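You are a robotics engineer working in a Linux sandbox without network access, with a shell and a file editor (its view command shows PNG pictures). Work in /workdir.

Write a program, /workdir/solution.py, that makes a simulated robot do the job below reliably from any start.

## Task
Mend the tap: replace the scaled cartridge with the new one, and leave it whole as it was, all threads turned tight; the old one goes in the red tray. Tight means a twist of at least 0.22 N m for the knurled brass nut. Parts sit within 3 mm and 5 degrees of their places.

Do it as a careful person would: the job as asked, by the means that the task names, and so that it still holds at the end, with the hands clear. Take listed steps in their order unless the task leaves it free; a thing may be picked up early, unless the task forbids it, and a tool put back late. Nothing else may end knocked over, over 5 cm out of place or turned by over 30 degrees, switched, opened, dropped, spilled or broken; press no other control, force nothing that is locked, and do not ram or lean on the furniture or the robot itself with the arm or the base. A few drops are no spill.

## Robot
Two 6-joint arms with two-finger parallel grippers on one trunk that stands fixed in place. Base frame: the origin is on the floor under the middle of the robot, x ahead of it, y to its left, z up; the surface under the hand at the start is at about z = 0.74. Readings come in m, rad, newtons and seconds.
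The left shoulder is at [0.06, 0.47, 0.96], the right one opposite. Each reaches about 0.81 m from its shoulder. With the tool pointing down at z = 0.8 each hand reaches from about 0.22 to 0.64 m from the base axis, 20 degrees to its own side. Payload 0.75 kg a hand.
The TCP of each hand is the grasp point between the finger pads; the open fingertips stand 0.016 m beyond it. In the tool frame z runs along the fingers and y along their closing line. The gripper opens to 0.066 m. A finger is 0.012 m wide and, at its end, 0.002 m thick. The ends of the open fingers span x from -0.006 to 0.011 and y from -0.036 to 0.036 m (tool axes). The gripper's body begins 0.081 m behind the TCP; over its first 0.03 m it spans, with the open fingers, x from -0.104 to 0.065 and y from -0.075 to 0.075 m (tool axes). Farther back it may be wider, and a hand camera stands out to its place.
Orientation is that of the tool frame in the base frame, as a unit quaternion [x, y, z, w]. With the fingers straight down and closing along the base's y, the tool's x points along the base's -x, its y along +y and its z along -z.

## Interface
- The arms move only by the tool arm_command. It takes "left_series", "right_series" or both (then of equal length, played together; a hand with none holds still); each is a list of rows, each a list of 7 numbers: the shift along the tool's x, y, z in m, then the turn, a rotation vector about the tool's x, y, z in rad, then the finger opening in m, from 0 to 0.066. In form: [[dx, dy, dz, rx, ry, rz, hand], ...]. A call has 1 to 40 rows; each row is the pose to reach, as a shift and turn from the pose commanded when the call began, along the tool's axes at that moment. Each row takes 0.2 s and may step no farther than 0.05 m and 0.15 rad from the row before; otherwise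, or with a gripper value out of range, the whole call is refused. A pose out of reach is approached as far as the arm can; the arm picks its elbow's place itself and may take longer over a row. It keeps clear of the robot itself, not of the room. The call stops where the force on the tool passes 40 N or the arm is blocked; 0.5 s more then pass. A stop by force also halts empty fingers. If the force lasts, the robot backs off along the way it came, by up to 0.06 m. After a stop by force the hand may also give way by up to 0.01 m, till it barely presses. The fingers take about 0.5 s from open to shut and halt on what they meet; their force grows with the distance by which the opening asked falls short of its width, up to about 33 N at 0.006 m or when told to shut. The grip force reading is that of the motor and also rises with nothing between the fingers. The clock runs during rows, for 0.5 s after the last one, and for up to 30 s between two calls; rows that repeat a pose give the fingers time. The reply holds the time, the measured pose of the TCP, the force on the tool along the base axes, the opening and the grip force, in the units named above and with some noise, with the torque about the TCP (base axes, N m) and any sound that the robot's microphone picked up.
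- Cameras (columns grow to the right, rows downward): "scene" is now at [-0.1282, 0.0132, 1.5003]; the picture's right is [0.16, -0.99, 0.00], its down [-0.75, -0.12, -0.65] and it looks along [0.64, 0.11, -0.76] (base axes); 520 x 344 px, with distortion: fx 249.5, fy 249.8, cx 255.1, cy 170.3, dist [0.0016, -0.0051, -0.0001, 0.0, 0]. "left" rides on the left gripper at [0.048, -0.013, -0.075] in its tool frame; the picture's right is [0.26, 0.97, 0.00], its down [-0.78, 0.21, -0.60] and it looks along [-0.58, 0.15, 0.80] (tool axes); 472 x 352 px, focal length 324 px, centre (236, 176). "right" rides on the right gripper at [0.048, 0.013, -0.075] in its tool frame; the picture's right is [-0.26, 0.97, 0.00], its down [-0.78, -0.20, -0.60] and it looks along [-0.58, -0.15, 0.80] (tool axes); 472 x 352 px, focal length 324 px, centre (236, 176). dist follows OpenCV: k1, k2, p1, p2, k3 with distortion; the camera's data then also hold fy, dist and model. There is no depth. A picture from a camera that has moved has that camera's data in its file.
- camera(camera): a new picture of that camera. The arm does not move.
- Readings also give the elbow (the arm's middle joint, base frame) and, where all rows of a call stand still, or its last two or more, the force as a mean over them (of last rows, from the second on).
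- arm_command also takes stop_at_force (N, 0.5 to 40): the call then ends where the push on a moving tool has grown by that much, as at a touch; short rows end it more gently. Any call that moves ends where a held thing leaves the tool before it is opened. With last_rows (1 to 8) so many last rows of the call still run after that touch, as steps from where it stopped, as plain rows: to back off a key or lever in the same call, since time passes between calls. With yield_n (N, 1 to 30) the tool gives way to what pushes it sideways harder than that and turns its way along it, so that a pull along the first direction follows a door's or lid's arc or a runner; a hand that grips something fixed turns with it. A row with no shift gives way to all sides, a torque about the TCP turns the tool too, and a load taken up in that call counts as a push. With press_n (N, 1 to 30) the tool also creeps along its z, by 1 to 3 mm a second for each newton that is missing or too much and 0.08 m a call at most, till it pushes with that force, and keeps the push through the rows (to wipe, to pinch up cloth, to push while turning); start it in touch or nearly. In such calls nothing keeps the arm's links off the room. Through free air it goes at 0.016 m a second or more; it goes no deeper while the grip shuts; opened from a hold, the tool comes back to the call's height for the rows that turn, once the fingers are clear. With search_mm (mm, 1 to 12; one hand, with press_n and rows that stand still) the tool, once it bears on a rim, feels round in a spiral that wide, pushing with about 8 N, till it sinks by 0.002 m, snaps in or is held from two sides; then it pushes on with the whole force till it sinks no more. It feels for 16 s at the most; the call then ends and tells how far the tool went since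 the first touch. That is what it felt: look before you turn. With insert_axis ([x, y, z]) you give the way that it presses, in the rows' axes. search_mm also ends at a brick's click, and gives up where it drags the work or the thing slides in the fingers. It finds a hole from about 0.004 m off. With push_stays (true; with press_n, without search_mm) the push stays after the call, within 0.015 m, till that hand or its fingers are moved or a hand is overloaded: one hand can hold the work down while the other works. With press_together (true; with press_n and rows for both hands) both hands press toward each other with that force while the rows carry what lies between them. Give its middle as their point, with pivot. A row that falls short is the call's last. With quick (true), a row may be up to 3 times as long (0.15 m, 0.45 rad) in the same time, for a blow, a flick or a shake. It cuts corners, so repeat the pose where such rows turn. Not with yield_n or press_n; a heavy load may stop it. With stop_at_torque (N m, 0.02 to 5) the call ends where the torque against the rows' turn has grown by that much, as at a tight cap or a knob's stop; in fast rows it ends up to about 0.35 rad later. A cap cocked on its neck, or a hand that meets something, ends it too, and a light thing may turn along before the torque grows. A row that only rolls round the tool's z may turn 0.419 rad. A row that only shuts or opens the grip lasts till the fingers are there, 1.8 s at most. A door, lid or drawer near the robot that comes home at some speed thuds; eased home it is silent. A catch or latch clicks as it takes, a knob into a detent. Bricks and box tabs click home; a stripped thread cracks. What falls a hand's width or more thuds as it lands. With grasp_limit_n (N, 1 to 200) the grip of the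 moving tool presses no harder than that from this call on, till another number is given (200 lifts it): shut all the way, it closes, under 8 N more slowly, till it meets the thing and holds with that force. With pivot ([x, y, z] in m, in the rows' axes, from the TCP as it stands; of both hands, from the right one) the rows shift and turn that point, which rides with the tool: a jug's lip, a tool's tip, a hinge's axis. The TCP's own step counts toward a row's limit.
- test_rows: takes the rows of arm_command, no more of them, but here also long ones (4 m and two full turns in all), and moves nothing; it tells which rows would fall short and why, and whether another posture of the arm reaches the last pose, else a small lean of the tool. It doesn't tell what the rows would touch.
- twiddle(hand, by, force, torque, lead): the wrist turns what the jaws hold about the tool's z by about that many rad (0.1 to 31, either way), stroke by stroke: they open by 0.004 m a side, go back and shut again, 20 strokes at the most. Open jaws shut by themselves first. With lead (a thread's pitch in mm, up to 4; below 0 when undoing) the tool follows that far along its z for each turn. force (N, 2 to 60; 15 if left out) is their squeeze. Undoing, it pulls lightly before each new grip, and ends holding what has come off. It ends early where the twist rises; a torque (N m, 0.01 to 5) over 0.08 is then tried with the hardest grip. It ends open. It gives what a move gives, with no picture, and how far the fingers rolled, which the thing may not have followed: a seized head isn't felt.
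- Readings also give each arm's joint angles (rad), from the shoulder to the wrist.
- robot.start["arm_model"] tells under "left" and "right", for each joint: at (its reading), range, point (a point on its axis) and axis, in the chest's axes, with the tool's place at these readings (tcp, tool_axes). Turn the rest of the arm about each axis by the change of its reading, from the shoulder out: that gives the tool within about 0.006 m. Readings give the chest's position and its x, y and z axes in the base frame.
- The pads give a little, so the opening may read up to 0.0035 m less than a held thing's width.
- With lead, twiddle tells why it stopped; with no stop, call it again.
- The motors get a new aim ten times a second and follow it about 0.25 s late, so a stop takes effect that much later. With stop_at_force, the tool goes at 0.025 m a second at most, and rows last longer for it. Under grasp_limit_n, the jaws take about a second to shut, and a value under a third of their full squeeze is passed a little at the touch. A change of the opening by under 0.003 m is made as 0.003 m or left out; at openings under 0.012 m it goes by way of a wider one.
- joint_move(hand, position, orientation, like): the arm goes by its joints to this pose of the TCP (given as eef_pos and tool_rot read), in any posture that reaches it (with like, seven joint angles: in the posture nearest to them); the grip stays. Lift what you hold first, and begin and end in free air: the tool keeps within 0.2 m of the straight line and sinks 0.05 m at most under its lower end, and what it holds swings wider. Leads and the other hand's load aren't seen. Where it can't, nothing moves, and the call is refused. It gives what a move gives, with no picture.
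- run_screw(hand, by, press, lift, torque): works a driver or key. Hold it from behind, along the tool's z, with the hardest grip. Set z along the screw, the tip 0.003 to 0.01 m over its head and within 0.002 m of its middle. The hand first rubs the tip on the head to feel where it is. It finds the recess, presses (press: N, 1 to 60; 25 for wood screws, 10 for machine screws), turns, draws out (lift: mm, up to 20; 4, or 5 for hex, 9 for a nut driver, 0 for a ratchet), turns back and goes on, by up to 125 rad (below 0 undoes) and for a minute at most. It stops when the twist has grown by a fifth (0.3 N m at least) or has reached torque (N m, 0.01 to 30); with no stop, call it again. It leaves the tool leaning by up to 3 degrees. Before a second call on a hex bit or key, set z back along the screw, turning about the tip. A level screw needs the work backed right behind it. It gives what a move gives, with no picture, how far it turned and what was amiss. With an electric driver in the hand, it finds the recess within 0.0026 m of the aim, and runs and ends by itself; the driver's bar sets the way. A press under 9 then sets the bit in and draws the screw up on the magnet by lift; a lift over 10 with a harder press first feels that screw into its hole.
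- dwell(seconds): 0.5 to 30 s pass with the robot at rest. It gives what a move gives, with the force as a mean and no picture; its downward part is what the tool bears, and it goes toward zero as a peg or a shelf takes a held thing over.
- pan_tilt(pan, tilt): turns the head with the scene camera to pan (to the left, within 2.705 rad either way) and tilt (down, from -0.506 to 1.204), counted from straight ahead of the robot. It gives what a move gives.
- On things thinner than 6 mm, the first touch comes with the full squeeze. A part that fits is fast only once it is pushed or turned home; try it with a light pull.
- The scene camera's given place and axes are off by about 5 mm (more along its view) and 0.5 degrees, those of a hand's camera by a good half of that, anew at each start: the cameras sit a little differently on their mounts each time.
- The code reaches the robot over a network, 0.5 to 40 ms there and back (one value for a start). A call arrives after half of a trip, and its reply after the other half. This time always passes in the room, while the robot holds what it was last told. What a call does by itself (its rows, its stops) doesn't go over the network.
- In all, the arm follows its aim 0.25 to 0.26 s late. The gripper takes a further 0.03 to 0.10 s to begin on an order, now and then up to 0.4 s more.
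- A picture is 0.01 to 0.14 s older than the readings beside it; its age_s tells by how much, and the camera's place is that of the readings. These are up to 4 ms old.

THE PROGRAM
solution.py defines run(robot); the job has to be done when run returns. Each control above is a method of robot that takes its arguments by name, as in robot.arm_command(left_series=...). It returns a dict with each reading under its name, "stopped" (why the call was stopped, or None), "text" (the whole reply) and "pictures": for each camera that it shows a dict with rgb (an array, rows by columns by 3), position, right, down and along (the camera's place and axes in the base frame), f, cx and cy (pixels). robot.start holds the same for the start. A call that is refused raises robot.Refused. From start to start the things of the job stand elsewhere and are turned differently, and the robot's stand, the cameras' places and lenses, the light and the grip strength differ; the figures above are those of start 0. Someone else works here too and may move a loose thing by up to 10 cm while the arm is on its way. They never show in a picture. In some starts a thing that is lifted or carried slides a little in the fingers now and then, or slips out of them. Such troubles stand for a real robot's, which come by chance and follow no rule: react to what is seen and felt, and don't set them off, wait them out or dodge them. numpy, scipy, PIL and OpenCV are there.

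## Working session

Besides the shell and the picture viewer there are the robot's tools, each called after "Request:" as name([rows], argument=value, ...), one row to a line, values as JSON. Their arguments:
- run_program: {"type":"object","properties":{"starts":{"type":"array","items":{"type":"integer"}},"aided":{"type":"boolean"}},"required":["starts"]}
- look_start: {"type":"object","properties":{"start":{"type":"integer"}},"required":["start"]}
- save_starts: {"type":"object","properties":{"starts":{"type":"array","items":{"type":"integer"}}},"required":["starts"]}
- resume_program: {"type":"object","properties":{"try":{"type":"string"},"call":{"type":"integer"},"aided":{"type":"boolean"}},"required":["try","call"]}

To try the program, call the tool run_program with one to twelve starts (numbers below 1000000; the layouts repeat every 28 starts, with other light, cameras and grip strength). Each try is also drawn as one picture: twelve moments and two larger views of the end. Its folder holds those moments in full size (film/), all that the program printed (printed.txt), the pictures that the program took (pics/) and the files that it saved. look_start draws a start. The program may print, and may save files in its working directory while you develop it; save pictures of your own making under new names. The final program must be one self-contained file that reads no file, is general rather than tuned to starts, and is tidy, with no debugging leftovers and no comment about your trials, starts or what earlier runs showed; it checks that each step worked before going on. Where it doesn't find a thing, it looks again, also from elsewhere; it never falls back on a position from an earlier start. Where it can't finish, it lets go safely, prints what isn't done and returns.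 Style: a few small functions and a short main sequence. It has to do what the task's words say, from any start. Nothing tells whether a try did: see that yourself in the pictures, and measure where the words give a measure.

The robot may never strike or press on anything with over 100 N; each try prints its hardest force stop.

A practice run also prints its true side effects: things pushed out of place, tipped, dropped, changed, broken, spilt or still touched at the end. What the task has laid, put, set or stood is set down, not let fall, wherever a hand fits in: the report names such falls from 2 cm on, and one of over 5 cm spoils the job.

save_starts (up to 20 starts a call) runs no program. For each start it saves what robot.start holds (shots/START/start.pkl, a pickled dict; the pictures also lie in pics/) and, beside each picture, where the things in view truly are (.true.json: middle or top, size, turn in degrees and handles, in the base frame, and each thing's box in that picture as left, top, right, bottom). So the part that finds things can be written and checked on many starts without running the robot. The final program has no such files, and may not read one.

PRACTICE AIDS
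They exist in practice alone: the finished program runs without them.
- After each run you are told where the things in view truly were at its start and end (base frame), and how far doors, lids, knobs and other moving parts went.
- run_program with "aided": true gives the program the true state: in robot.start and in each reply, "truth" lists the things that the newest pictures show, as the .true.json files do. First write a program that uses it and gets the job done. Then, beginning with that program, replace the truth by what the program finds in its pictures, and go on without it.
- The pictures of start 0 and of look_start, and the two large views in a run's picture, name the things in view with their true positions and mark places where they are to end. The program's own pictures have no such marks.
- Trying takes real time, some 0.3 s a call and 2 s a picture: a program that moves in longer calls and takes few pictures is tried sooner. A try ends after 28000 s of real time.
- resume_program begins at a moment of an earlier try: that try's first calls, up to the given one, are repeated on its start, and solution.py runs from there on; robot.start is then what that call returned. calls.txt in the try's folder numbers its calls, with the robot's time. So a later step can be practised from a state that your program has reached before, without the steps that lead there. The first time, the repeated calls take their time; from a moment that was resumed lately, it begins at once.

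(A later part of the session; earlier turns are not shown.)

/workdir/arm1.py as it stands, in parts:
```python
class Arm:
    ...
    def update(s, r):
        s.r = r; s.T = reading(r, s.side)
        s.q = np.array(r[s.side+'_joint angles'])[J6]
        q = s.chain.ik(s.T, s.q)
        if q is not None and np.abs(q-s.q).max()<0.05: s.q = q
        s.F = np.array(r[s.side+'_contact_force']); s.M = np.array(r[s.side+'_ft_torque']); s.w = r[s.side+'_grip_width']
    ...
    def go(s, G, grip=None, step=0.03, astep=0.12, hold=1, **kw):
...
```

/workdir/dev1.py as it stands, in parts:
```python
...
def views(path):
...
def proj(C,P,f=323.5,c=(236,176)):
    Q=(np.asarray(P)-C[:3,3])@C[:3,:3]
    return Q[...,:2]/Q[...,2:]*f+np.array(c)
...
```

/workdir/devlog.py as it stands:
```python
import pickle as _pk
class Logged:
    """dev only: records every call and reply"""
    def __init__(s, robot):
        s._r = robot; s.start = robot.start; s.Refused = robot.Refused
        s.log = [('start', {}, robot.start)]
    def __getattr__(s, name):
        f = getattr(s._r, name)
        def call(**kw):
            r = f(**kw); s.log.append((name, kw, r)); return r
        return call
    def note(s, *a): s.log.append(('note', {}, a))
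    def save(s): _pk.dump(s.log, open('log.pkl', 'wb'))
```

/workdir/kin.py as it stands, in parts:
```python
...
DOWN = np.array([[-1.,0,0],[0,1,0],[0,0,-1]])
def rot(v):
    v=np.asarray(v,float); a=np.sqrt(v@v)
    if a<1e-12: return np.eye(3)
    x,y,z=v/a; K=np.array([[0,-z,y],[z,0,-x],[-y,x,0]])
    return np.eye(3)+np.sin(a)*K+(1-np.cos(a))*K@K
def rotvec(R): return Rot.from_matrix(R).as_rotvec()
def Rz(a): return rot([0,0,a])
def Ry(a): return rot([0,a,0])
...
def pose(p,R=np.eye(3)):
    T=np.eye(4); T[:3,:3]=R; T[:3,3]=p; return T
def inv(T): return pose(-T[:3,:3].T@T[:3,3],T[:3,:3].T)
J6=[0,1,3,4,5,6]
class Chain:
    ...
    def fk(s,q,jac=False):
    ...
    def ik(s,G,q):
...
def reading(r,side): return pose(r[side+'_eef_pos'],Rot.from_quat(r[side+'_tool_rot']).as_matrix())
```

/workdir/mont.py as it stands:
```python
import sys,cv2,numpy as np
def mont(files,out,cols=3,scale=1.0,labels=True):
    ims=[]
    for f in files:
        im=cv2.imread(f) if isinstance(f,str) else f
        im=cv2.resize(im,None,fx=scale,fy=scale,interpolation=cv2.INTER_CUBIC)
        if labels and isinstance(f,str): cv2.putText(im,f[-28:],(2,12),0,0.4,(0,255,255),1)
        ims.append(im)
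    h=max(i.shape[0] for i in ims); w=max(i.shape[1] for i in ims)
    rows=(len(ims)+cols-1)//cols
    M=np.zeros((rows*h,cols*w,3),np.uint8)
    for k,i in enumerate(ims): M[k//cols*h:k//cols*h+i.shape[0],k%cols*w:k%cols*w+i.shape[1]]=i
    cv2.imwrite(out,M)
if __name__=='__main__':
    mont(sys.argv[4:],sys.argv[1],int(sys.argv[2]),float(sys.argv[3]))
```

```bash
cd /workdir; cat > dev2.py <<'E'
from dev1 import *
from mont import mont
def dots2(rgb,guess):
    f=cv2.GaussianBlur(rgb.astype(np.float32),(0,0),0.7)+5
    r,g,b=f[...,0],f[...,1],f[...,2]
    a=np.log(r/g); bb=np.log(b/r)
    out=[]
    yy,xx=np.mgrid[:352,:472]
    near=np.hypot(xx-guess[0],yy-guess[1])<30
    for m in (a,bb):
        m=m-cv2.medianBlur(np.clip(m*100+128,0,255).astype(np.uint8),21)/100+1.28
        s=cv2.GaussianBlur(m,(0,0),2)*near
        y,x=np.unravel_index(s.argmax(),s.shape)
        w=np.clip(m-0.5*m[y,x],0,0.3*m[y,x])*(np.hypot(xx-x,yy-y)<9)
        out.append([(w*xx).sum()/w.sum()+0.5,(w*yy).sum()/w.sum()+0.5])
    return np.array(out)
def profile(img,uv,n,L):
    t=np.arange(-L,L+0.01,0.5)
    pts=uv[:,None]+n[:,None]*t[None,:,None]-0.5
    return t,map_coordinates(img,[pts[...,1],pts[...,0]],order=1,mode='nearest')
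def board_pts(g,C):
    x0,x1,y0,y1,h=g[:5]
    cor=np.array([[x0,y0],[x1,y0],[x1,y1],[x0,y1]]); P=[];D=[];N=[]
    for i in range(4):
        a,b=cor[i],cor[(i+1)%4]; d=(b-a)/np.linalg.norm(b-a); n=np.array([d[1],-d[0]])
        z=0 if (C[:2,3]-a)@n>0 else h
        for s in np.linspace(0.08,0.92,20): P.append([*(a+s*(b-a)),z]); N.append([*n,0]); D.append([*d,0])
    return np.array(P),np.array(D),np.array(N)
def normals(C,P,D,N):
    uv=proj(C,P); t=proj(C,P+D*1e-4)-uv; n=np.c_[t[:,1],-t[:,0]]; n/=np.linalg.norm(n,axis=1)[:,None]
    n*=np.sign(((proj(C,P+N*1e-4)-uv)*n).sum(1))[:,None]
    return uv,n
def board_edges(v,C,g,L):
    f=v['rgb'].astype(np.float32); wood=(f[...,0]-f[...,2]); lum=f.mean(2)
    P,D,N=board_pts(g,C); uv,n=normals(C,P,D,N)
    t,pr=profile(wood,uv,n,L+4); _,pl=profile(lum,uv,n,L+4)
    gr=pr[:,:-4]-pr[:,4:]; tt=t[2:-2]
    ok=[];off=[]
    for i in range(len(P)):
        k=np.argmax(gr[i,6:-6])+6
        ins=pr[i,k+2-6]; out=pr[i,k+2+6]
        good=ins>35 and out<-3 and 3<uv[i,0]<469 and 3<uv[i,1]<349
        w=np.clip(gr[i,k-4:k+5]-0.3*gr[i,k],0,None)
        off.append((w*tt[k-4:k+5]).sum()/(w.sum()+1e-9)); ok.append(good)
    return np.array(ok),uv+n*np.array(off)[:,None],n
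def ring_pts(r,z,n=48):
    a=np.linspace(0,2*np.pi,n,endpoint=False); N=np.c_[np.cos(a),np.sin(a),0*a]
    return N*r+[0,0,z],np.c_[-N[:,1],N[:,0],0*a],N
def dot_pts(g): return np.array([[g[5],g[6],0.138],[g[5],-g[6],0.138]])
def move(C,x): return pose(C[:3,3]+x[:3],rot(x[3:])@C[:3,:3])
def resid(C,g,m):
    P,_,_=board_pts(g,m['C0']); ok,uv,n=m['b']
    return np.r_[((proj(C,P)-uv)*n).sum(1)[ok],3*(proj(C,dot_pts(g))-m['d']).ravel()]
def fit(v,tap,g,C=None):
    C0=inv(tap)@v['C']
    Ls=(3,2)
    if C is None: C=C0; Ls=(25,12,6,3,2)
    d=dots2(v['rgb'],proj(C,dot_pts(g)).mean(0))
    for L in Ls:
        m=dict(C0=C,b=board_edges(v,C,g,L),d=d)
        s=least_squares(lambda x:np.r_[resid(move(C,x),g,m),(C[:3,3]+x[:3]-C0[:3,3])*30],np.zeros(6),loss='soft_l1',f_scale=0.5)
        C=move(C,s.x)
    m['rms']=np.median(np.abs(s.fun)); m['n']=m['b'][0].sum(); m['de']=np.abs(s.fun[-7:-3]).max()/3
    return C,m
def draw(v,C,g,m):
    im=cv2.resize(v['rgb'][...,::-1],None,fx=2,fy=2,interpolation=cv2.INTER_CUBIC)
    for p in proj(C,board_pts(g,C)[0]): cv2.circle(im,tuple((p*2).astype(int)),1,(0,255,0),-1)
    for p in m['b'][1][m['b'][0]]: cv2.circle(im,tuple((p*2).astype(int)),1,(0,0,255),-1)
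    for p in proj(C,np.r_[dot_pts(g),ring_pts(0.024,0.136)[0],ring_pts(0.026,0.07)[0]]): cv2.circle(im,tuple((p*2).astype(int)),1,(0,255,0),-1)
    return im
def tap_pose(st):
    th={t['name']:t for t in st['truth']}
    c=th['chrome shroud']['centre']; return pose([c[0],c[1],0.74],Rz(np.radians(th['tap lever']['yaw']+90)))
if __name__=='__main__':
    g=np.array([-0.055,0.035,-0.065,0.065,0.012,-0.012,0.005])
    A=[]
    for run in ('007_start0','007_start29'):
        st,V=views(f'runs/{run}/log.pkl'); tap=tap_pose(st)
        for v in V: v['tap']=tap; v['run']=run; A.append(v)
    for it in range(3):
        for v in A: v['Ct'],v['m']=fit(v,v['tap'],g)
        G=[v for v in A if v['m']['n']>22 and v['m']['de']<2.0]
        from scipy.sparse import lil_matrix
        def F(x): return np.concatenate([resid(move(v['Ct'],x[7+6*i:13+6*i]),np.r_[x[:7]],v['m']) for i,v in enumerate(G)]+[[1e4*(x[2]+x[3])]])
        ns=[len(resid(v['Ct'],g,v['m'])) for v in G]; S=lil_matrix((sum(ns)+1,7+6*len(G))); S[:,:7]=1; k=0
        for i,n in enumerate(ns): S[k:k+n,7+6*i:13+6*i]=1; k+=n
        s=least_squares(F,np.r_[g,np.zeros(6*len(G))],jac_sparsity=S,loss='soft_l1',f_scale=0.5,x_scale=np.r_[[1e-3]*7,[1e-3,1e-3,1e-3,5e-3,5e-3,5e-3]*len(G)],max_nfev=25)
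        g=s.x[:7]; print(len(G),g,np.median(np.abs(s.fun)))
    pickle.dump((g,A),open('fit1.pkl','wb'))
    mont([draw(v,v['Ct'],g,v['m']) for v in G[::len(G)//4][:4]],'v/a.png',2)
E
time python3 dev2.py
```

```text
0 [-0.055  0.035 -0.065  0.065  0.012 -0.012  0.005] 0.0
0 [-0.055  0.035 -0.065  0.065  0.012 -0.012  0.005] 0.0
0 [-0.055  0.035 -0.065  0.065  0.012 -0.012  0.005] 0.0Traceback (most recent call last):
  File "/workdir/dev2.py", line 90, in <module>
    mont([draw(v,v['Ct'],g,v['m']) for v in G[::len(G)//4][:4]],'v/a.png',2)
                                            ~^^^^^^^^^^^^^
ValueError: slice step cannot be zero

real	1m15.746s
user	1m14.357s
sys	0m1.524s
```

View /workdir/v/a.png

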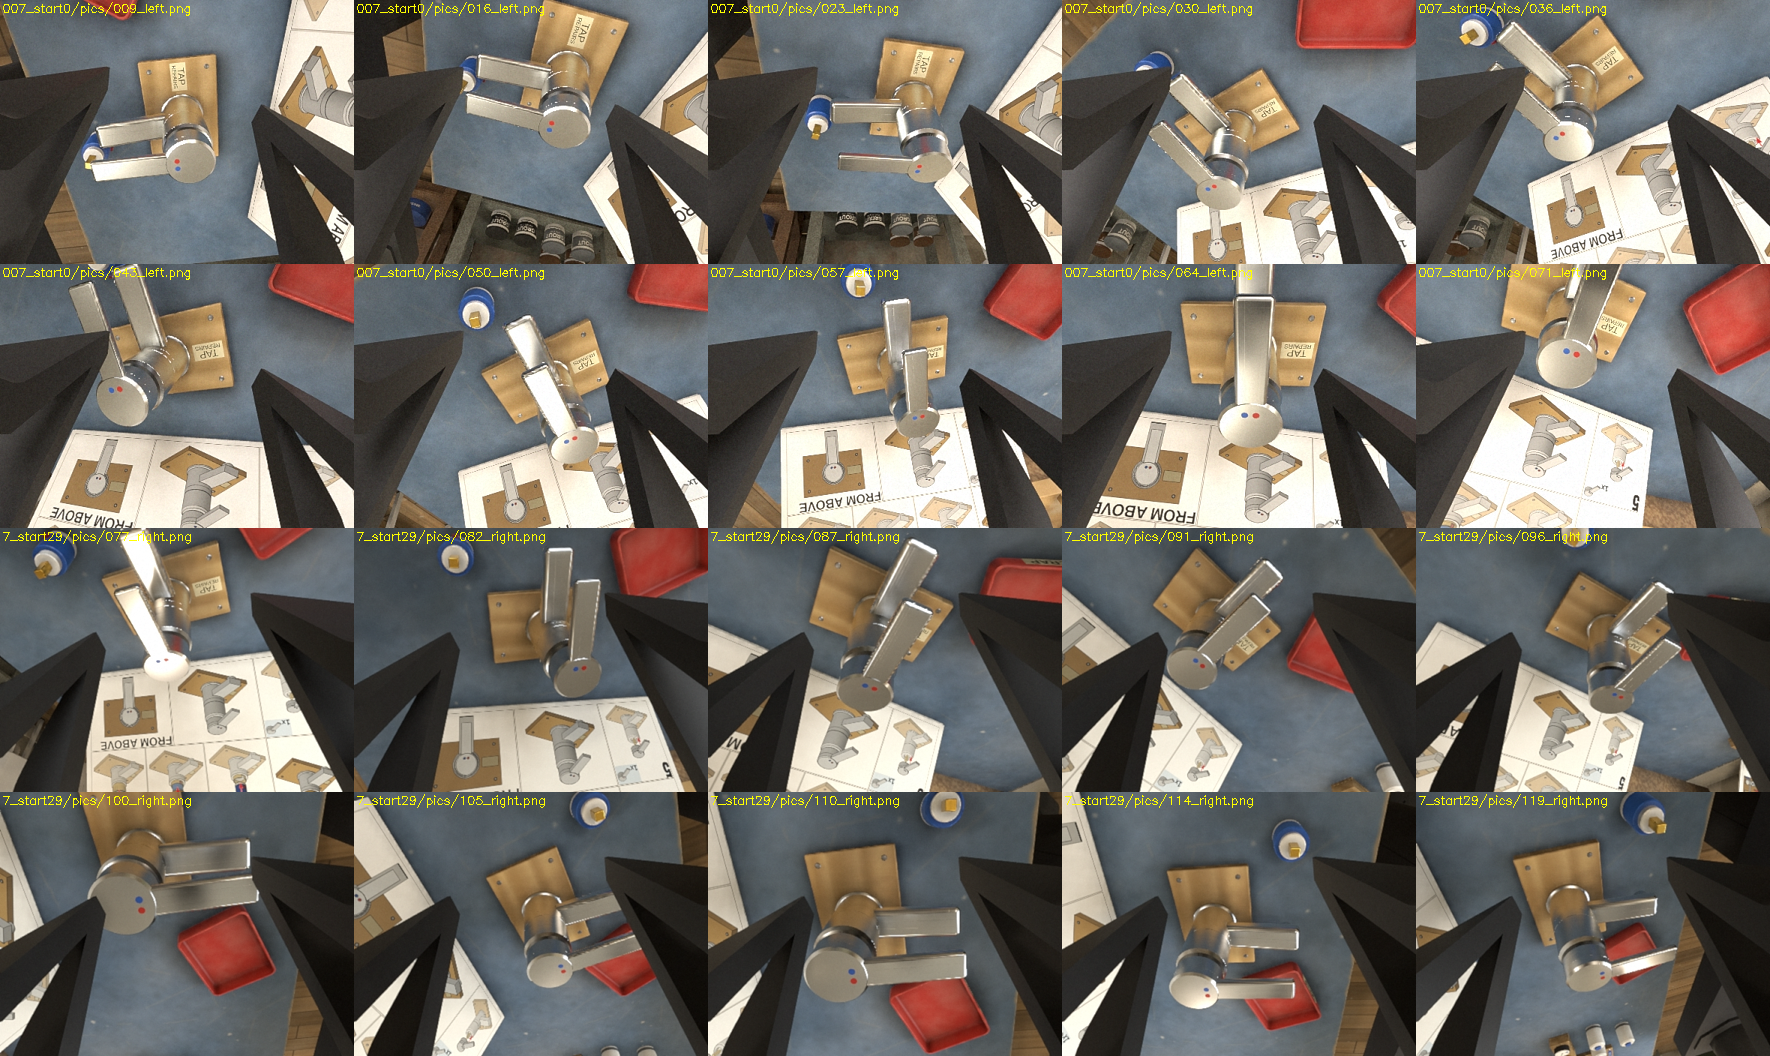

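```bash
cd /workdir; python3 - <<'E'
from dev2 import *
g,A=pickle.load(open('fit1.pkl','rb'))
print([(v['m']['n'],round(v['m']['de'],1)) for v in A[:30]])
mont([draw(v,v['Ct'],g,v['m'])[:500,150:750] for v in (A[2],A[26],A[85],A[95])],'v/a.png',2)
E
```

```text
[(np.int64(57), np.float64(4.0)), (np.int64(30), np.float64(3.8)), (np.int64(53), np.float64(4.8)), (np.int64(47), np.float64(4.4)), (np.int64(53), np.float64(14.0)), (np.int64(47), np.float64(4.4)), (np.int64(54), np.float64(4.1)), (np.int64(45), np.float64(4.5)), (np.int64(55), np.float64(3.5)), (np.int64(45), np.float64(4.3)), (np.int64(45), np.float64(5.0)), (np.int64(56), np.float64(4.2)), (np.int64(43), np.float64(3.3)), (np.int64(43), np.float64(2.7)), (np.int64(43), np.float64(3.3)), (np.int64(41), np.float64(3.3)), (np.int64(51), np.float64(23.9)), (np.int64(45), np.float64(5.1)), (np.int64(49), np.float64(41.8)), (np.int64(43), np.float64(3.6)), (np.int64(49), np.float64(6.1)), (np.int64(37), np.float64(19.6)), (np.int64(59), np.float64(5.3)), (np.int64(51), np.float64(5.2)), (np.int64(58), np.float64(7.6)), (np.int64(47), np.float64(9.2)), (np.int64(53), np.float64(6.0)), (np.int64(50), np.float64(5.4)), (np.int64(41), np.float64(2.3)), (np.int64(42), np.float64(6.6))]
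```

View /workdir/v/a.png

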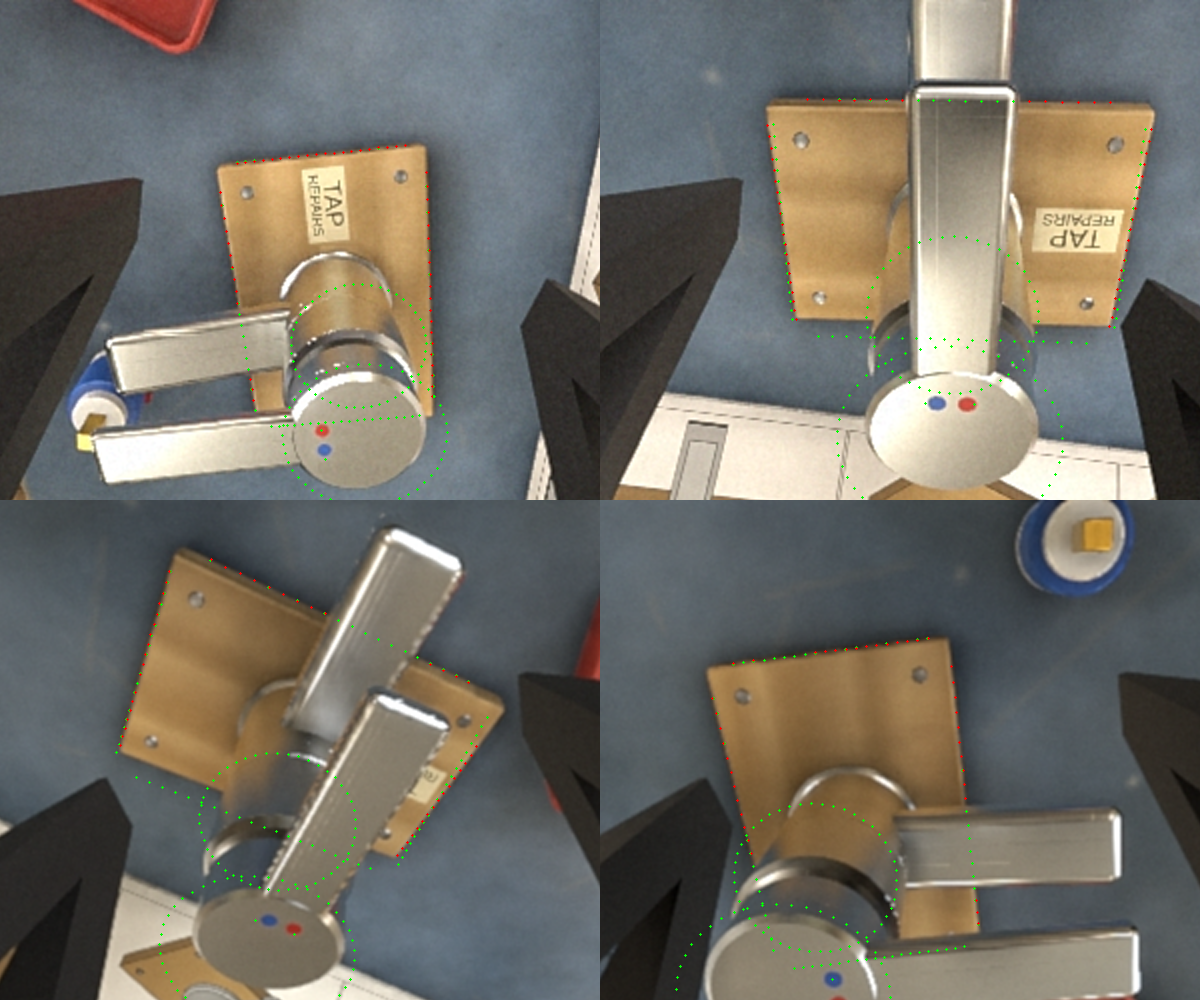

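```bash
cd /workdir; sed -i "s/g=np.array(\[-0.055,0.035,-0.065,0.065,0.012,-0.012,0.005\])/g=np.array([-0.057,0.033,-0.07,0.07,0.012,-0.012,0.004])/; s/v\['m'\]\['de'\]<2.0/v['m']['de']<(5,3,1.5)[it]/" dev2.py; sed -i 's/for v in G\[::len(G)\/\/4\]\[:4\]\]/[:500,150:750] for v in G[::len(G)\/\/4][:4]]/; s/draw(v,v\[.Ct.\],g,v\[.m.\]) \[/draw(v,v["Ct"],g,v["m"])[/' dev2.py; export OMP_NUM_THREADS=1; time python3 dev2.py
```

```text
87 [-0.0258  0.0753 -0.076   0.076   0.0094  0.0128  0.004 ] 0.08443184854240286
48 [-0.0259  0.0757 -0.0762  0.0762  0.0089  0.013   0.004 ] 0.09444500897641002
43 [-0.0265  0.0751 -0.0762  0.0762  0.0089  0.0127  0.0041] 0.09045394945073455
real	1m48.421s
user	1m46.852s
sys	0m1.492s
```

View /workdir/v/a.png

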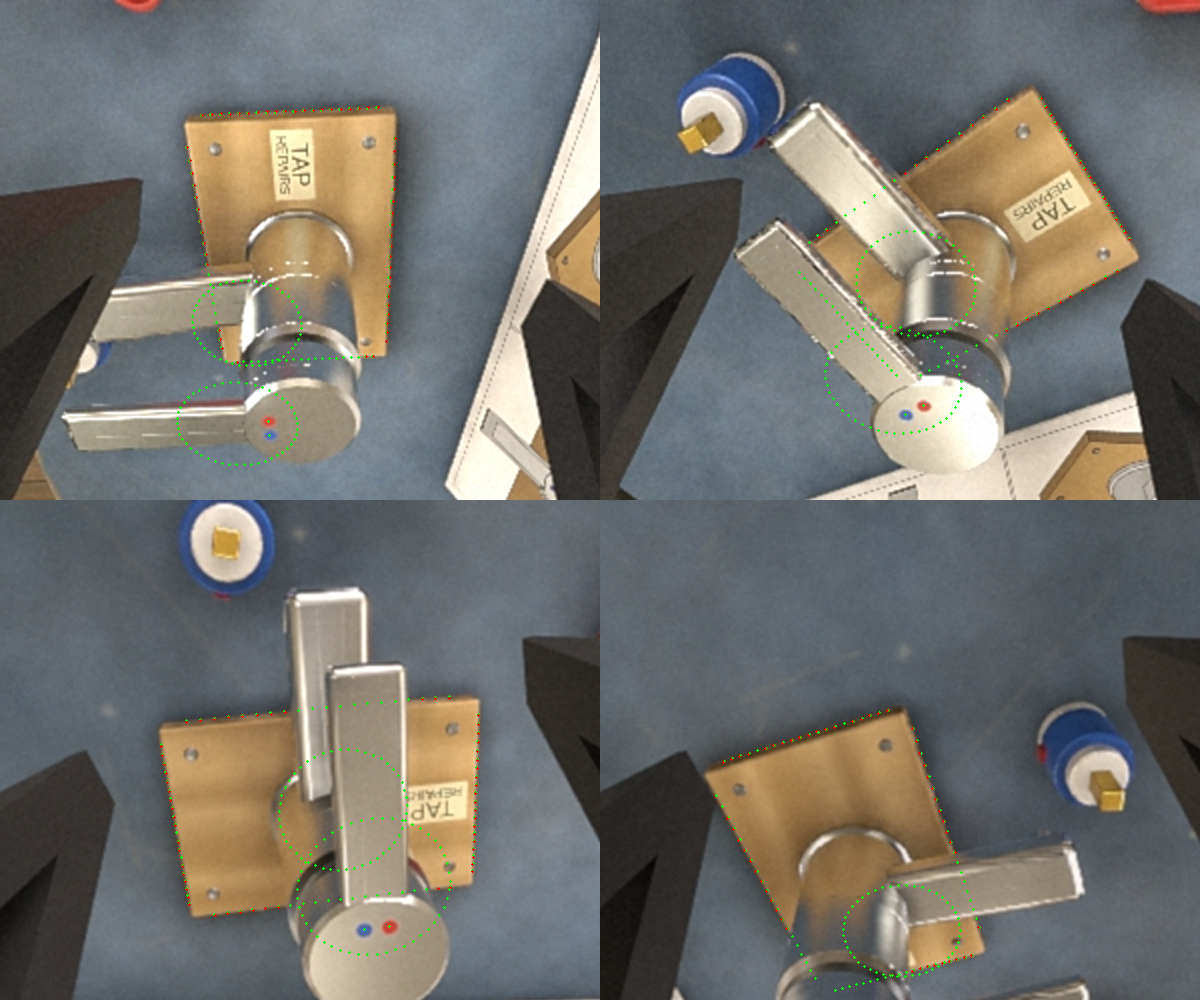

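```bash
cd /workdir; cat > dev3.py <<'E'
from dev2 import *
g,A=pickle.load(open('fit1.pkl','rb'))
sh=(g[0]+g[1])/2; g=g.copy(); g[[0,1,5]]-=sh; print(g)
for v in A:
    v['Ct'][0,3]-=sh
    v['Ct'],v['m']=fit(v,v['tap'],g,v['Ct'])
pickle.dump((g,A),open('fit2.pkl','wb'))
for v in A:
    m=v['m']
    if m['de']<1 and m['n']>30:
        X=inv(v['T'])@v['C']; Tt=v['tap']@v['Ct']@inv(X)
        q=v['r'][v['side']+'_joint angles']; az=q[0]*(-1 if v['side']=='left' else 1)
        dp=Tt[:3,3]-v['T'][:3,3]; dw=rotvec(Tt[:3,:3]@v['T'][:3,:3].T)
        print(v['run'][4:],v['side'][0],m['n'],round(m['rms'],2),round(m['de'],1),'dp',(Rz(-az)@dp*1000).round(1),'dw',np.degrees(Rz(-az)@dw).round(1),np.array(q)[J6].round(2))
G=[v for v in A if v['m']['n']>22 and v['m']['de']<1]
mont([draw(v,v['Ct'],g,v['m'])[:500,150:750] for v in G[::len(G)//4][:4]],'v/a.png',2)
E
export OMP_NUM_THREADS=1; python3 dev3.py
```

```text
[-0.0508  0.0508 -0.0762  0.0762  0.0089 -0.0116  0.0041]
start0 l 56 0.07 0.0 dp [-5.1  1.5  2.8] dw [ 0.1 -0.8 -2.2] [ 0.69  0.4   1.28  0.03  1.41 -1.14]
start0 l 31 0.09 0.0 dp [-4.9 -1.8  2.5] dw [ 0.3 -0.7 -2.2] [ 0.82  0.4   1.31 -0.01  1.32 -0.88]
start0 l 53 0.08 0.0 dp [-4.1 -1.7  3.2] dw [ 0.  -0.1 -2.3] [ 0.86  0.59  0.97 -0.17  1.7  -1.04]
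start0 l 47 0.08 0.0 dp [-4.  -3.6  3.2] dw [ 0.  -0.7 -2.1] [ 0.81  0.55  1.14  0.04  1.57 -0.53]
start0 l 47 0.07 0.0 dp [-4.4 -2.   3.4] dw [ 0.1 -0.9 -2.1] [ 0.79  0.52  1.09  0.13  1.6  -0.79]
start0 l 55 0.12 0.1 dp [-5.4 -3.8  1.7] dw [ 0.4 -0.4 -2.4] [ 0.92  0.3   1.64 -0.15  1.06 -0.59]
start0 l 56 0.11 0.0 dp [-5.6 -1.8  2.8] dw [ 0.3 -0.7 -2.2] [ 0.83  0.19  1.66  0.    1.18 -0.8 ]
start0 l 44 0.07 0.0 dp [-4.1 -4.3  2.8] dw [ 0.  -0.7 -2.3] [ 0.89  0.56  1.08 -0.05  1.58 -0.4 ]
start0 l 45 0.09 0.1 dp [-4.7 -3.9  2.8] dw [ 0.  -0.6 -2.3] [ 0.91  0.54  1.2  -0.08  1.47 -0.55]
start0 l 58 0.09 0.0 dp [-4.2 -5.6  4.1] dw [ 0.3 -1.1 -2.1] [ 0.84  0.27  1.55  0.13  1.36 -0.02]
start0 l 43 0.1 0.0 dp [-4.2 -5.7  4.2] dw [ 0.3 -1.1 -2.2] [ 0.88  0.35  1.4   0.12  1.39 -0.02]
start0 l 41 0.07 0.0 dp [-3.9 -6.9  2.9] dw [ 0.3 -0.6 -2.3] [ 0.95  0.35  1.42 -0.14  1.41  0.04]
start0 l 42 0.09 0.0 dp [-3.7 -5.7  3.8] dw [ 0.3 -0.9 -2.1] [ 0.87  0.4   1.29  0.02  1.46 -0.04]
start0 l 45 0.1 0.0 dp [-2.3 -3.8  4.5] dw [ 0.3 -1.4 -1.9] [0.7  0.46 1.31 0.34 1.43 0.14]
start0 l 62 0.08 0.0 dp [ 0.4 -9.5  1.5] dw [ 0.3 -0.5 -2.3] [ 1.11  0.58  1.09 -0.07  1.6   0.46]
start0 l 46 0.08 0.4 dp [-2.1 -7.2  2.4] dw [ 0.5 -1.  -2.2] [0.96 0.42 1.36 0.04 1.28 0.26]
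start0 l 62 0.09 0.0 dp [ 3.  -7.7  3.9] dw [ 0.5 -0.9 -2.1] [0.99 0.57 0.92 0.16 1.64 0.98]
start0 l 63 0.07 0.0 dp [ 3.4 -9.7  0.9] dw [ 0.3 -0.3 -2.3] [ 1.2   0.68  0.83 -0.14  1.73  0.83]
start0 l 59 0.1 0.4 dp [ 2.9 -6.9  3.5] dw [ 0.6 -0.9 -2.1] [0.92 0.69 0.88 0.16 1.52 1.03]
start0 l 57 0.08 0.2 dp [ 0.5 -7.7  2.6] dw [ 0.5 -0.9 -2.1] [0.92 0.6  1.11 0.1  1.44 0.55]
start0 l 61 0.07 0.1 dp [ 1.6 -8.1  2.2] dw [ 0.7 -0.7 -2.2] [0.99 0.6  1.11 0.03 1.4  0.76]
start0 l 60 0.08 0.0 dp [ 5.7 -8.   1.9] dw [ 0.7 -0.1 -2.3] [ 1.16  0.56  1.06 -0.19  1.48  1.46]
start0 l 45 0.05 0.0 dp [ 6.  -6.8  3.2] dw [ 0.9 -0.3 -2.2] [ 1.13  0.58  1.   -0.07  1.38  1.62]
start0 r 55 0.06 0.0 dp [ 0.2 -3.6  4.7] dw [ 3.4 -0.1 -2.5] [ 1.12  0.55  1.09 -0.    1.23  1.22]
start0 r 61 0.05 0.0 dp [ 0.4 -2.3  3.1] dw [ 3.1 -0.4 -2. ] [ 1.12  0.83  0.64 -0.08  1.65  0.99]
start0 r 57 0.1 0.1 dp [ 1.1 -1.8  5.6] dw [ 3.2  0.2 -2.1] [1.   0.73 0.8  0.18 1.62 0.77]
start0 r 47 0.19 0.1 dp [-0.5  0.3  3.4] dw [ 3.  -0.3 -3.1] [1.06 0.35 1.52 0.01 1.14 0.45]
start0 r 45 0.1 0.0 dp [-1.   1.4  2.2] dw [ 3.2 -0.4 -2.9] [ 1.13  0.43  1.35 -0.14  1.32  0.2 ]
start0 r 53 0.1 0.0 dp [ 0.2 -1.4  3.9] dw [ 3.2 -0.2 -2.1] [ 1.07  0.59  0.91 -0.    1.67  0.64]
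start0 r 35 0.09 0.1 dp [-1.6  1.9  3.3] dw [ 3.2 -0.2 -2.6] [ 1.04  0.46  1.23 -0.08  1.45 -0.17]
start0 r 50 0.14 0.0 dp [-1.2  1.5  2.7] dw [ 3.2  0.  -2.5] [ 0.87  0.6   1.01 -0.02  1.6  -0.6 ]
start0 r 54 0.08 0.0 dp [-2.9  2.9  2.1] dw [ 3.2 -0.4 -3. ] [ 1.09  0.4   1.37 -0.16  1.36 -0.29]
start0 r 35 0.09 0.1 dp [-0.6  1.1  3.1] dw [ 3.3 -0.3 -2.5] [ 1.03  0.62  1.02 -0.06  1.48 -0.11]
start0 r 36 0.08 0.0 dp [-0.9  0.7  2.6] dw [ 3.3 -0.1 -2.3] [ 0.98  0.62  0.92 -0.1   1.62 -0.31]
start0 r 39 0.08 0.0 dp [ 1.  -0.4  5.1] dw [ 3.1  0.  -2. ] [0.92 0.8  0.65 0.17 1.77 0.19]
start0 r 51 0.12 0.0 dp [-1.3  1.3  2.9] dw [ 3.2 -0.  -2.6] [ 0.86  0.58  1.05  0.    1.6  -0.58]
start0 r 34 0.08 0.0 dp [-0.8  2.2  3.1] dw [ 3.3 -0.  -2.6] [ 0.96  0.65  0.98 -0.02  1.53 -0.52]
start0 r 53 0.11 0.0 dp [-0.6  0.8  3.9] dw [ 3.3  0.2 -2. ] [ 0.83  0.78  0.7   0.09  1.71 -0.74]
start0 r 53 0.12 0.1 dp [-2.7  2.2  1.4] dw [ 3.3 -0.1 -2.8] [ 0.94  0.47  1.28 -0.12  1.42 -0.8 ]
start0 r 53 0.13 0.1 dp [-2.7  2.1  2.5] dw [ 3.2 -0.1 -2.7] [ 0.94  0.47  1.26 -0.06  1.5  -0.63]
start29 l 55 0.14 0.1 dp [-0.3  1.1  2.7] dw [ 2.6 -0.2 -1.8] [ 0.99  0.43  1.44 -0.16  1.13 -0.52]
start29 l 43 0.08 0.1 dp [-2.3  0.9  1.2] dw [ 2.6 -0.4 -1.1] [0.95 0.55 1.14 0.11 1.48 0.04]
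start29 l 42 0.07 0.0 dp [-1.5 -0.5  0.6] dw [ 2.7 -0.3 -1.4] [1.02 0.46 1.33 0.05 1.23 0.26]
start29 l 39 0.07 0.1 dp [-1.5  0.7  3.8] dw [ 2.7 -0.3 -1.2] [ 1.01  0.52  1.19 -0.14  1.51  0.08]
start29 l 58 0.08 0.1 dp [-2.9  1.7  1.4] dw [ 2.7 -0.3 -1.3] [0.92 0.41 1.35 0.13 1.41 0.07]
start29 l 57 0.1 0.2 dp [-0.7  0.2 -0.2] dw [ 2.6 -0.2 -0.8] [0.98 0.57 1.03 0.17 1.58 0.38]
start29 l 48 0.04 0.0 dp [ 2.9 -4.3  3. ] dw [ 2.7 -0.2 -0.4] [ 1.2   0.78  0.6  -0.2   1.69  1.46]
start29 r 52 0.08 0.0 dp [-0.5  3.5  3.2] dw [ 1.5  0.3 -1.9] [0.94 0.56 1.06 0.11 1.48 1.04]
start29 r 35 0.1 0.0 dp [-3.7  3.1  4.2] dw [ 1.7  0.2 -1.9] [0.9  0.32 1.44 0.18 1.29 0.56]
start29 r 37 0.07 0.1 dp [-6.1  1.9  2.2] dw [ 1.3  0.1 -2. ] [ 0.96  0.46  1.3  -0.06  1.37 -0.15]
start29 r 58 0.06 0.0 dp [-3.7  3.8  0.5] dw [ 1.4  0.  -2. ] [ 1.09  0.5   1.26 -0.13  1.34  0.39]
start29 r 31 0.06 0.0 dp [-4.   1.5  3.8] dw [ 1.3  0.4 -2. ] [0.86 0.6  1.01 0.15 1.64 0.01]
start29 r 58 0.07 0.0 dp [-4.1  3.1  1.9] dw [ 1.3  0.2 -1.7] [ 1.08  0.63  0.91 -0.1   1.71  0.04]
start29 r 44 0.1 0.0 dp [-6.7  1.8  1.9] dw [ 1.5  0.2 -2.1] [ 0.93  0.19  1.64 -0.1   1.14 -0.05]
start29 r 39 0.1 0.1 dp [-5.7  3.6  1.9] dw [ 1.4  0.2 -2.1] [ 1.02  0.21  1.62 -0.09  1.21  0.2 ]
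start29 r 46 0.09 0.0 dp [-7.3  1.9  1.8] dw [ 1.2  0.1 -2.1] [ 1.04  0.26  1.58 -0.16  1.29 -0.33]
start29 r 51 0.16 0.0 dp [-5.4 -0.9  3.2] dw [ 1.1  0.4 -2.1] [ 0.79  0.4   1.3  -0.01  1.5  -0.66]
start29 r 51 0.11 0.1 dp [-5.7 -1.6  2.2] dw [ 1.1  0.3 -2. ] [ 0.89  0.33  1.49 -0.12  1.34 -0.86]
start29 r 47 0.12 0.1 dp [-6.  -1.3  1.7] dw [ 1.2  0.4 -2.2] [ 0.89  0.28  1.63 -0.05  1.18 -0.92]
```

```bash
cd /workdir; cat > dev4.py <<'E'
from dev2 import *
g,A=pickle.load(open('fit2.pkl','rb'))
def qof(c,r,side):
    return c.ik(reading(r,side),np.array(r[side+'_joint angles'])[J6])
for run in ('007_start0','007_start29'):
  st=views(f'runs/{run}/log.pkl')[0]
  for side in ('left','right'):
    c=Chain(st,side)
    G=[v for v in A if v['run']==run and v['side']==side and v['m']['de']<0.5 and v['m']['n']>30]
    Xs=[inv(v['T'])@v['C'] for v in G]; X=pose(np.mean([x[:3,3] for x in Xs],0),Rot.from_matrix([x[:3,:3] for x in Xs]).mean().as_matrix())
    for v in G:
        v['q']=c.ik(v['C']@inv(X),qof(c,v['r'],side)); v['dir']=np.sign(v['q']-qof(c,v['prev'],side))
    def F(x,mode):
        out=[]
        for v in G:
            q=v['q']+x[:6]
            if mode>=1: q=q+x[13:19]*v['dir']
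            C=c.fk(q)@pose(X[:3,3]+x[6:9],X[:3,:3]@rot(x[9:12]))
            Ct=v['Ct'].copy(); Ct[:3,3]*=1+x[12]; Ct=v['tap']@Ct
            # error at the tap's mid height, and in angle
            D=Ct@inv(C); p=v['tap'][:3,3]+[0,0,0.09]
            out.append(np.r_[(D[:3,:3]@p+D[:3,3]-p)*1000,np.degrees(rotvec(D[:3,:3]))*3])
        return np.r_[np.ravel(out),x[:6]/0.04,x[6:9]/0.003,x[9:12]/0.005,x[12]/0.02,x[13:19]/0.02]
    for mode in (0,1):
        s=least_squares(F,np.zeros(19),args=(mode,),x_scale=0.01)
        r=s.fun[:-19].reshape(-1,6)
        print(run,side,len(G),'off',np.degrees(s.x[:6]).round(2),'cam',(s.x[6:9]*1000).round(1),np.degrees(s.x[9:12]).round(2),'scale',s.x[12].round(4),'bl',np.degrees(s.x[13:]).round(2),'\n     rms',r[:,:3].std(0).round(2),(r[:,3:].std(0)/3).round(2))
E
export OMP_NUM_THREADS=1; python3 dev4.py
```

```text
007_start0 left 23 off [ 0.28  0.07  0.36 -0.23 -0.91 -1.88] cam [ 2.5 -4.3 -0.4] [-0.28 -0.04  0.04] scale -0.0156 bl [0. 0. 0. 0. 0. 0.] 
     rms [0.24 0.26 0.55] [0.11 0.04 0.06]
007_start0 left 23 off [ 0.28  0.07  0.39 -0.24 -0.94 -1.87] cam [ 2.4 -4.2 -0.3] [-0.27 -0.05  0.04] scale -0.0163 bl [ 0.01 -0.   -0.02  0.01  0.   -0.01] 
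     rms [0.22 0.26 0.53] [0.1  0.04 0.07]
007_start0 right 17 off [-1.2  -0.35  0.38  3.01  0.03  1.1 ] cam [-2.5  0.7  1. ] [-0.12  0.2   0.16] scale -0.0098 bl [0. 0. 0. 0. 0. 0.] 
     rms [0.29 0.27 0.53] [0.06 0.09 0.06]
007_start0 right 17 off [-1.2  -0.4   0.41  3.    0.02  1.11] cam [-2.6  0.7  1.1] [-0.1   0.2   0.16] scale -0.0096 bl [ 0.01  0.02  0.    0.01 -0.    0.02] 
     rms [0.29 0.24 0.5 ] [0.07 0.09 0.06]
007_start29 left 7 off [ 0.89  0.41 -0.05 -2.67 -0.63  0.05] cam [ 1.4  0.  -0.3] [0.01 0.01 0.  ] scale -0.0159 bl [0. 0. 0. 0. 0. 0.] 
     rms [0.32 0.32 0.56] [0.06 0.04 0.07]
007_start29 left 7 off [ 0.86  0.37 -0.15 -2.67 -0.59  0.02] cam [ 1.7 -0.2 -0.5] [0.02 0.01 0.  ] scale -0.0155 bl [-0.02 -0.09  0.06 -0.03  0.07 -0.  ] 
     rms [0.3  0.29 0.5 ] [0.06 0.06 0.05]
007_start29 right 12 off [-0.53  0.13  0.27  1.25 -0.26  1.25] cam [2.1 1.4 0. ] [0.2  0.08 0.08] scale -0.0169 bl [0. 0. 0. 0. 0. 0.] 
     rms [0.24 0.24 0.35] [0.1  0.05 0.06]
007_start29 right 12 off [-0.52  0.13  0.27  1.25 -0.25  1.26] cam [2.1 1.3 0. ] [0.19 0.08 0.08] scale -0.0168 bl [-0.    0.03  0.03  0.    0.02 -0.  ] 
     rms [0.23 0.22 0.34] [0.1  0.05 0.06]
```

```bash
cd /workdir; cat > tab2.py <<'E'
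import json,glob,pickle,os,numpy as np
from kin import *
def truth(s):
    th={}
    for k in (s,s+28,s+56):
      for f in glob.glob(f'shots/{k}/pics/*.true.json'):
        for t in json.load(open(f))['things']:
            if 'centre' in t: th[t['name']]=t
    return th
if __name__=='__main__':
  for s in range(28):
    th=truth(s); c=lambda n:np.array(th[n]['centre'][:2])
    yaw=np.radians(th['tap lever']['yaw']+90)
    o=f'{s:2d} '
    for n in ('chrome shroud','new cartridge','red tray'):
        o+=f"{n[:6]} L{np.linalg.norm(c(n)-[.06,.47]):.3f} R{np.linalg.norm(c(n)-[.06,-.47]):.3f} | "
    for n in ('new cartridge','red tray','leaflet'):
        if n in th: o+=f" {n[:5]}{(Rz(-yaw)[:2,:2]@(c(n)-c('chrome shroud'))).round(3)}"
    print(o)
E
python3 tab2.py
```

```text
 0 chrome L0.563 R0.611 | new ca L0.527 R0.520 | red tr L0.376 R0.756 |  new c[-0.122 -0.034] red t[-0.063  0.199] leafl[ 0.222 -0.016]
 1 chrome L0.603 R0.571 | new ca L0.645 R0.429 | red tr L0.428 R0.658 |  new c[-0.099 -0.103] red t[-0.088  0.153] leafl[ 0.241 -0.013]
 2 chrome L0.681 R0.470 | new ca L0.776 R0.428 | red tr L0.605 R0.656 |  new c[ 0.085 -0.048] red t[-0.047  0.184] leafl[ 0.237 -0.025]
 3 chrome L0.673 R0.567 | new ca L0.833 R0.512 | red tr L0.468 R0.722 |  new c[ 0.05 -0.16] red t[-0.051  0.231] leafl[ 0.234 -0.039]
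 4 chrome L0.597 R0.712 | new ca L0.601 R0.523 | red tr L0.454 R0.835 |  new c[-0.145 -0.127] red t[-0.049  0.181] leafl[0.215 0.114]
 5 chrome L0.489 R0.696 | new ca L0.605 R0.543 | red tr L0.345 R0.775 |  new c[-0.023 -0.168] red t[-0.081  0.126] leafl[0.239 0.085]
 6 chrome L0.576 R0.542 | new ca L0.710 R0.498 | red tr L0.428 R0.697 |  new c[ 0.067 -0.116] red t[-0.006  0.181] leafl[0.23  0.066]
 7 chrome L0.645 R0.533 | new ca L0.610 R0.435 | red tr L0.417 R0.684 |  new c[-0.128 -0.027] red t[-0.077  0.226] leafl[ 0.218 -0.068]
 8 chrome L0.560 R0.681 | new ca L0.659 R0.438 | red tr L0.376 R0.840 |  new c[-0.127 -0.209] red t[-0.067  0.22 ] leafl[ 0.195 -0.053]
 9 chrome L0.596 R0.642 | new ca L0.709 R0.478 | red tr L0.374 R0.760 |  new c[-0.051 -0.176] red t[-0.113  0.203] leafl[0.219 0.08 ]
10 chrome L0.673 R0.567 | new ca L0.829 R0.349 | red tr L0.467 R0.696 |  new c[-0.097 -0.231] red t[-0.07   0.212] leafl[ 0.204 -0.007]
11 chrome L0.645 R0.533 | new ca L0.675 R0.391 | red tr L0.452 R0.691 |  new c[-0.113 -0.091] red t[-0.038  0.215] leafl[0.211 0.04 ]
12 chrome L0.799 R0.473 | new ca L0.813 R0.550 | red tr L0.571 R0.533 |  new c[0.072 0.029] red t[-0.113  0.198] leafl[ 0.232 -0.05 ]
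13 chrome L0.645 R0.533 | new ca L0.722 R0.332 | red tr L0.447 R0.720 |  new c[-0.135 -0.149] red t[-0.021  0.239] leafl[0.2   0.069]
14 chrome L0.673 R0.567 | new ca L0.811 R0.441 | red tr L0.534 R0.719 |  new c[-0.022 -0.177] red t[0.004 0.193] leafl[ 0.202 -0.059]
15 chrome L0.563 R0.611 | new ca L0.662 R0.423 | red tr L0.432 R0.805 |  new c[-0.09  -0.168] red t[0.017 0.215] leafl[ 0.242 -0.058]
16 chrome L0.563 R0.611 | new ca L0.641 R0.431 | red tr L0.401 R0.688 |  new c[-0.101 -0.15 ] red t[-0.09   0.136] leafl[ 0.194 -0.091]
17 chrome L0.603 R0.571 | new ca L0.743 R0.505 | red tr L0.429 R0.656 |  new c[ 0.045 -0.138] red t[-0.089  0.151] leafl[0.242 0.013]
18 chrome L0.489 R0.696 | new ca L0.444 R0.605 | red tr L0.299 R0.836 |  new c[-0.122 -0.04 ] red t[-0.091  0.194] leafl[0.167 0.013]
19 chrome L0.596 R0.642 | new ca L0.488 R0.640 | red tr L0.451 R0.806 |  new c[-0.095  0.061] red t[-0.016  0.207] leafl[ 0.183 -0.034]
20 chrome L0.597 R0.712 | new ca L0.613 R0.536 | red tr L0.483 R0.842 |  new c[-0.123 -0.127] red t[-0.021  0.173]
21 chrome L0.576 R0.542 | new ca L0.722 R0.438 | red tr L0.385 R0.736 |  new c[ 0.022 -0.155] red t[-0.019  0.229] leafl[0.204 0.116]
22 chrome L0.673 R0.567 | new ca L0.830 R0.517 | red tr L0.485 R0.639 |  new c[ 0.053 -0.154] red t[-0.098  0.162] leafl[ 0.245 -0.066]
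23 chrome L0.603 R0.571 | new ca L0.629 R0.458 | red tr L0.418 R0.692 |  new c[-0.084 -0.079] red t[-0.069  0.182] leafl[0.226 0.095]
24 chrome L0.645 R0.533 | new ca L0.647 R0.418 | red tr L0.425 R0.694 |  new c[-0.109 -0.06 ] red t[-0.061  0.23 ] leafl[ 0.211 -0.08 ]
25 chrome L0.525 R0.653 | new ca L0.470 R0.581 | red tr L0.432 R0.865 |  new c[-0.118 -0.018] red t[0.045 0.219] leafl[0.24  0.058]
26 chrome L0.560 R0.681 | new ca L0.561 R0.512 | red tr L0.398 R0.826 |  new c[-0.143 -0.108] red t[-0.053  0.199]
27 chrome L0.645 R0.533 | new ca L0.865 R0.480 | red tr L0.470 R0.650 |  new c[ 0.087 -0.205] red t[-0.053  0.177] leafl[0.237 0.005]
```

```bash
cd /workdir; cat kin.py arm1.py devlog.py > solution.py; cat >> solution.py <<'E'
def run(robot):
    robot = Logged(robot)
    try: main(robot)
    finally: robot.save()
def main(robot):
    rng=np.random.default_rng(1)
    arms={s:Arm(robot,s) for s in ('left','right')}
    for s,sg in (('left',1),('right',-1)):
        a=arms[s]; G=pose([0.3,0.38*sg,1.05],DOWN)
        r=robot.joint_move(hand=s,position=list(G[:3,3]),orientation=list(Rot.from_matrix(G[:3,:3]).as_quat()),like=a.r[s+'_joint angles'])
        if s=='left': print(r['text'])
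        a.update(r); a.cmd=G; a.st()
    for s,sg in (('left',1),('right',-1)):
        a=arms[s]
        for k in range(7):
            while True:
                az=-sg*rng.uniform(0.7,1.2); rad=rng.uniform(0.3,0.58); 
                G=pose([0.06+rad*np.cos(az),sg*0.47+rad*np.sin(az),rng.uniform(0.93,0.98)],Rz(az+rng.normal()*0.5)@Ry(-abs(rng.normal())*0.1)@DOWN)
                q=a.chain.ik(G,a.q)
                if q is not None and q[2]>0.55: break
            a.go(G,hold=2); robot.note(s,a.cmd,a.T,np.zeros(6))
            for j in range(6):
                d=rng.choice([-1,1],6)*np.array([0.02,0.06,0.05,0.02,0.03,0.03])
                if j%2: d=-dl
                dl=d
                if j%2==0: d[1]=-abs(d[1])
                q=q+d; q0=a.q
                a.go(a.chain.fk(q),hold=j%3,step=0.01); robot.note(s,a.cmd,a.T,a.q-q0)
        a.go(pose([0.3,0.38*sg,1.05],DOWN))
E
```

```text
(no output)
```

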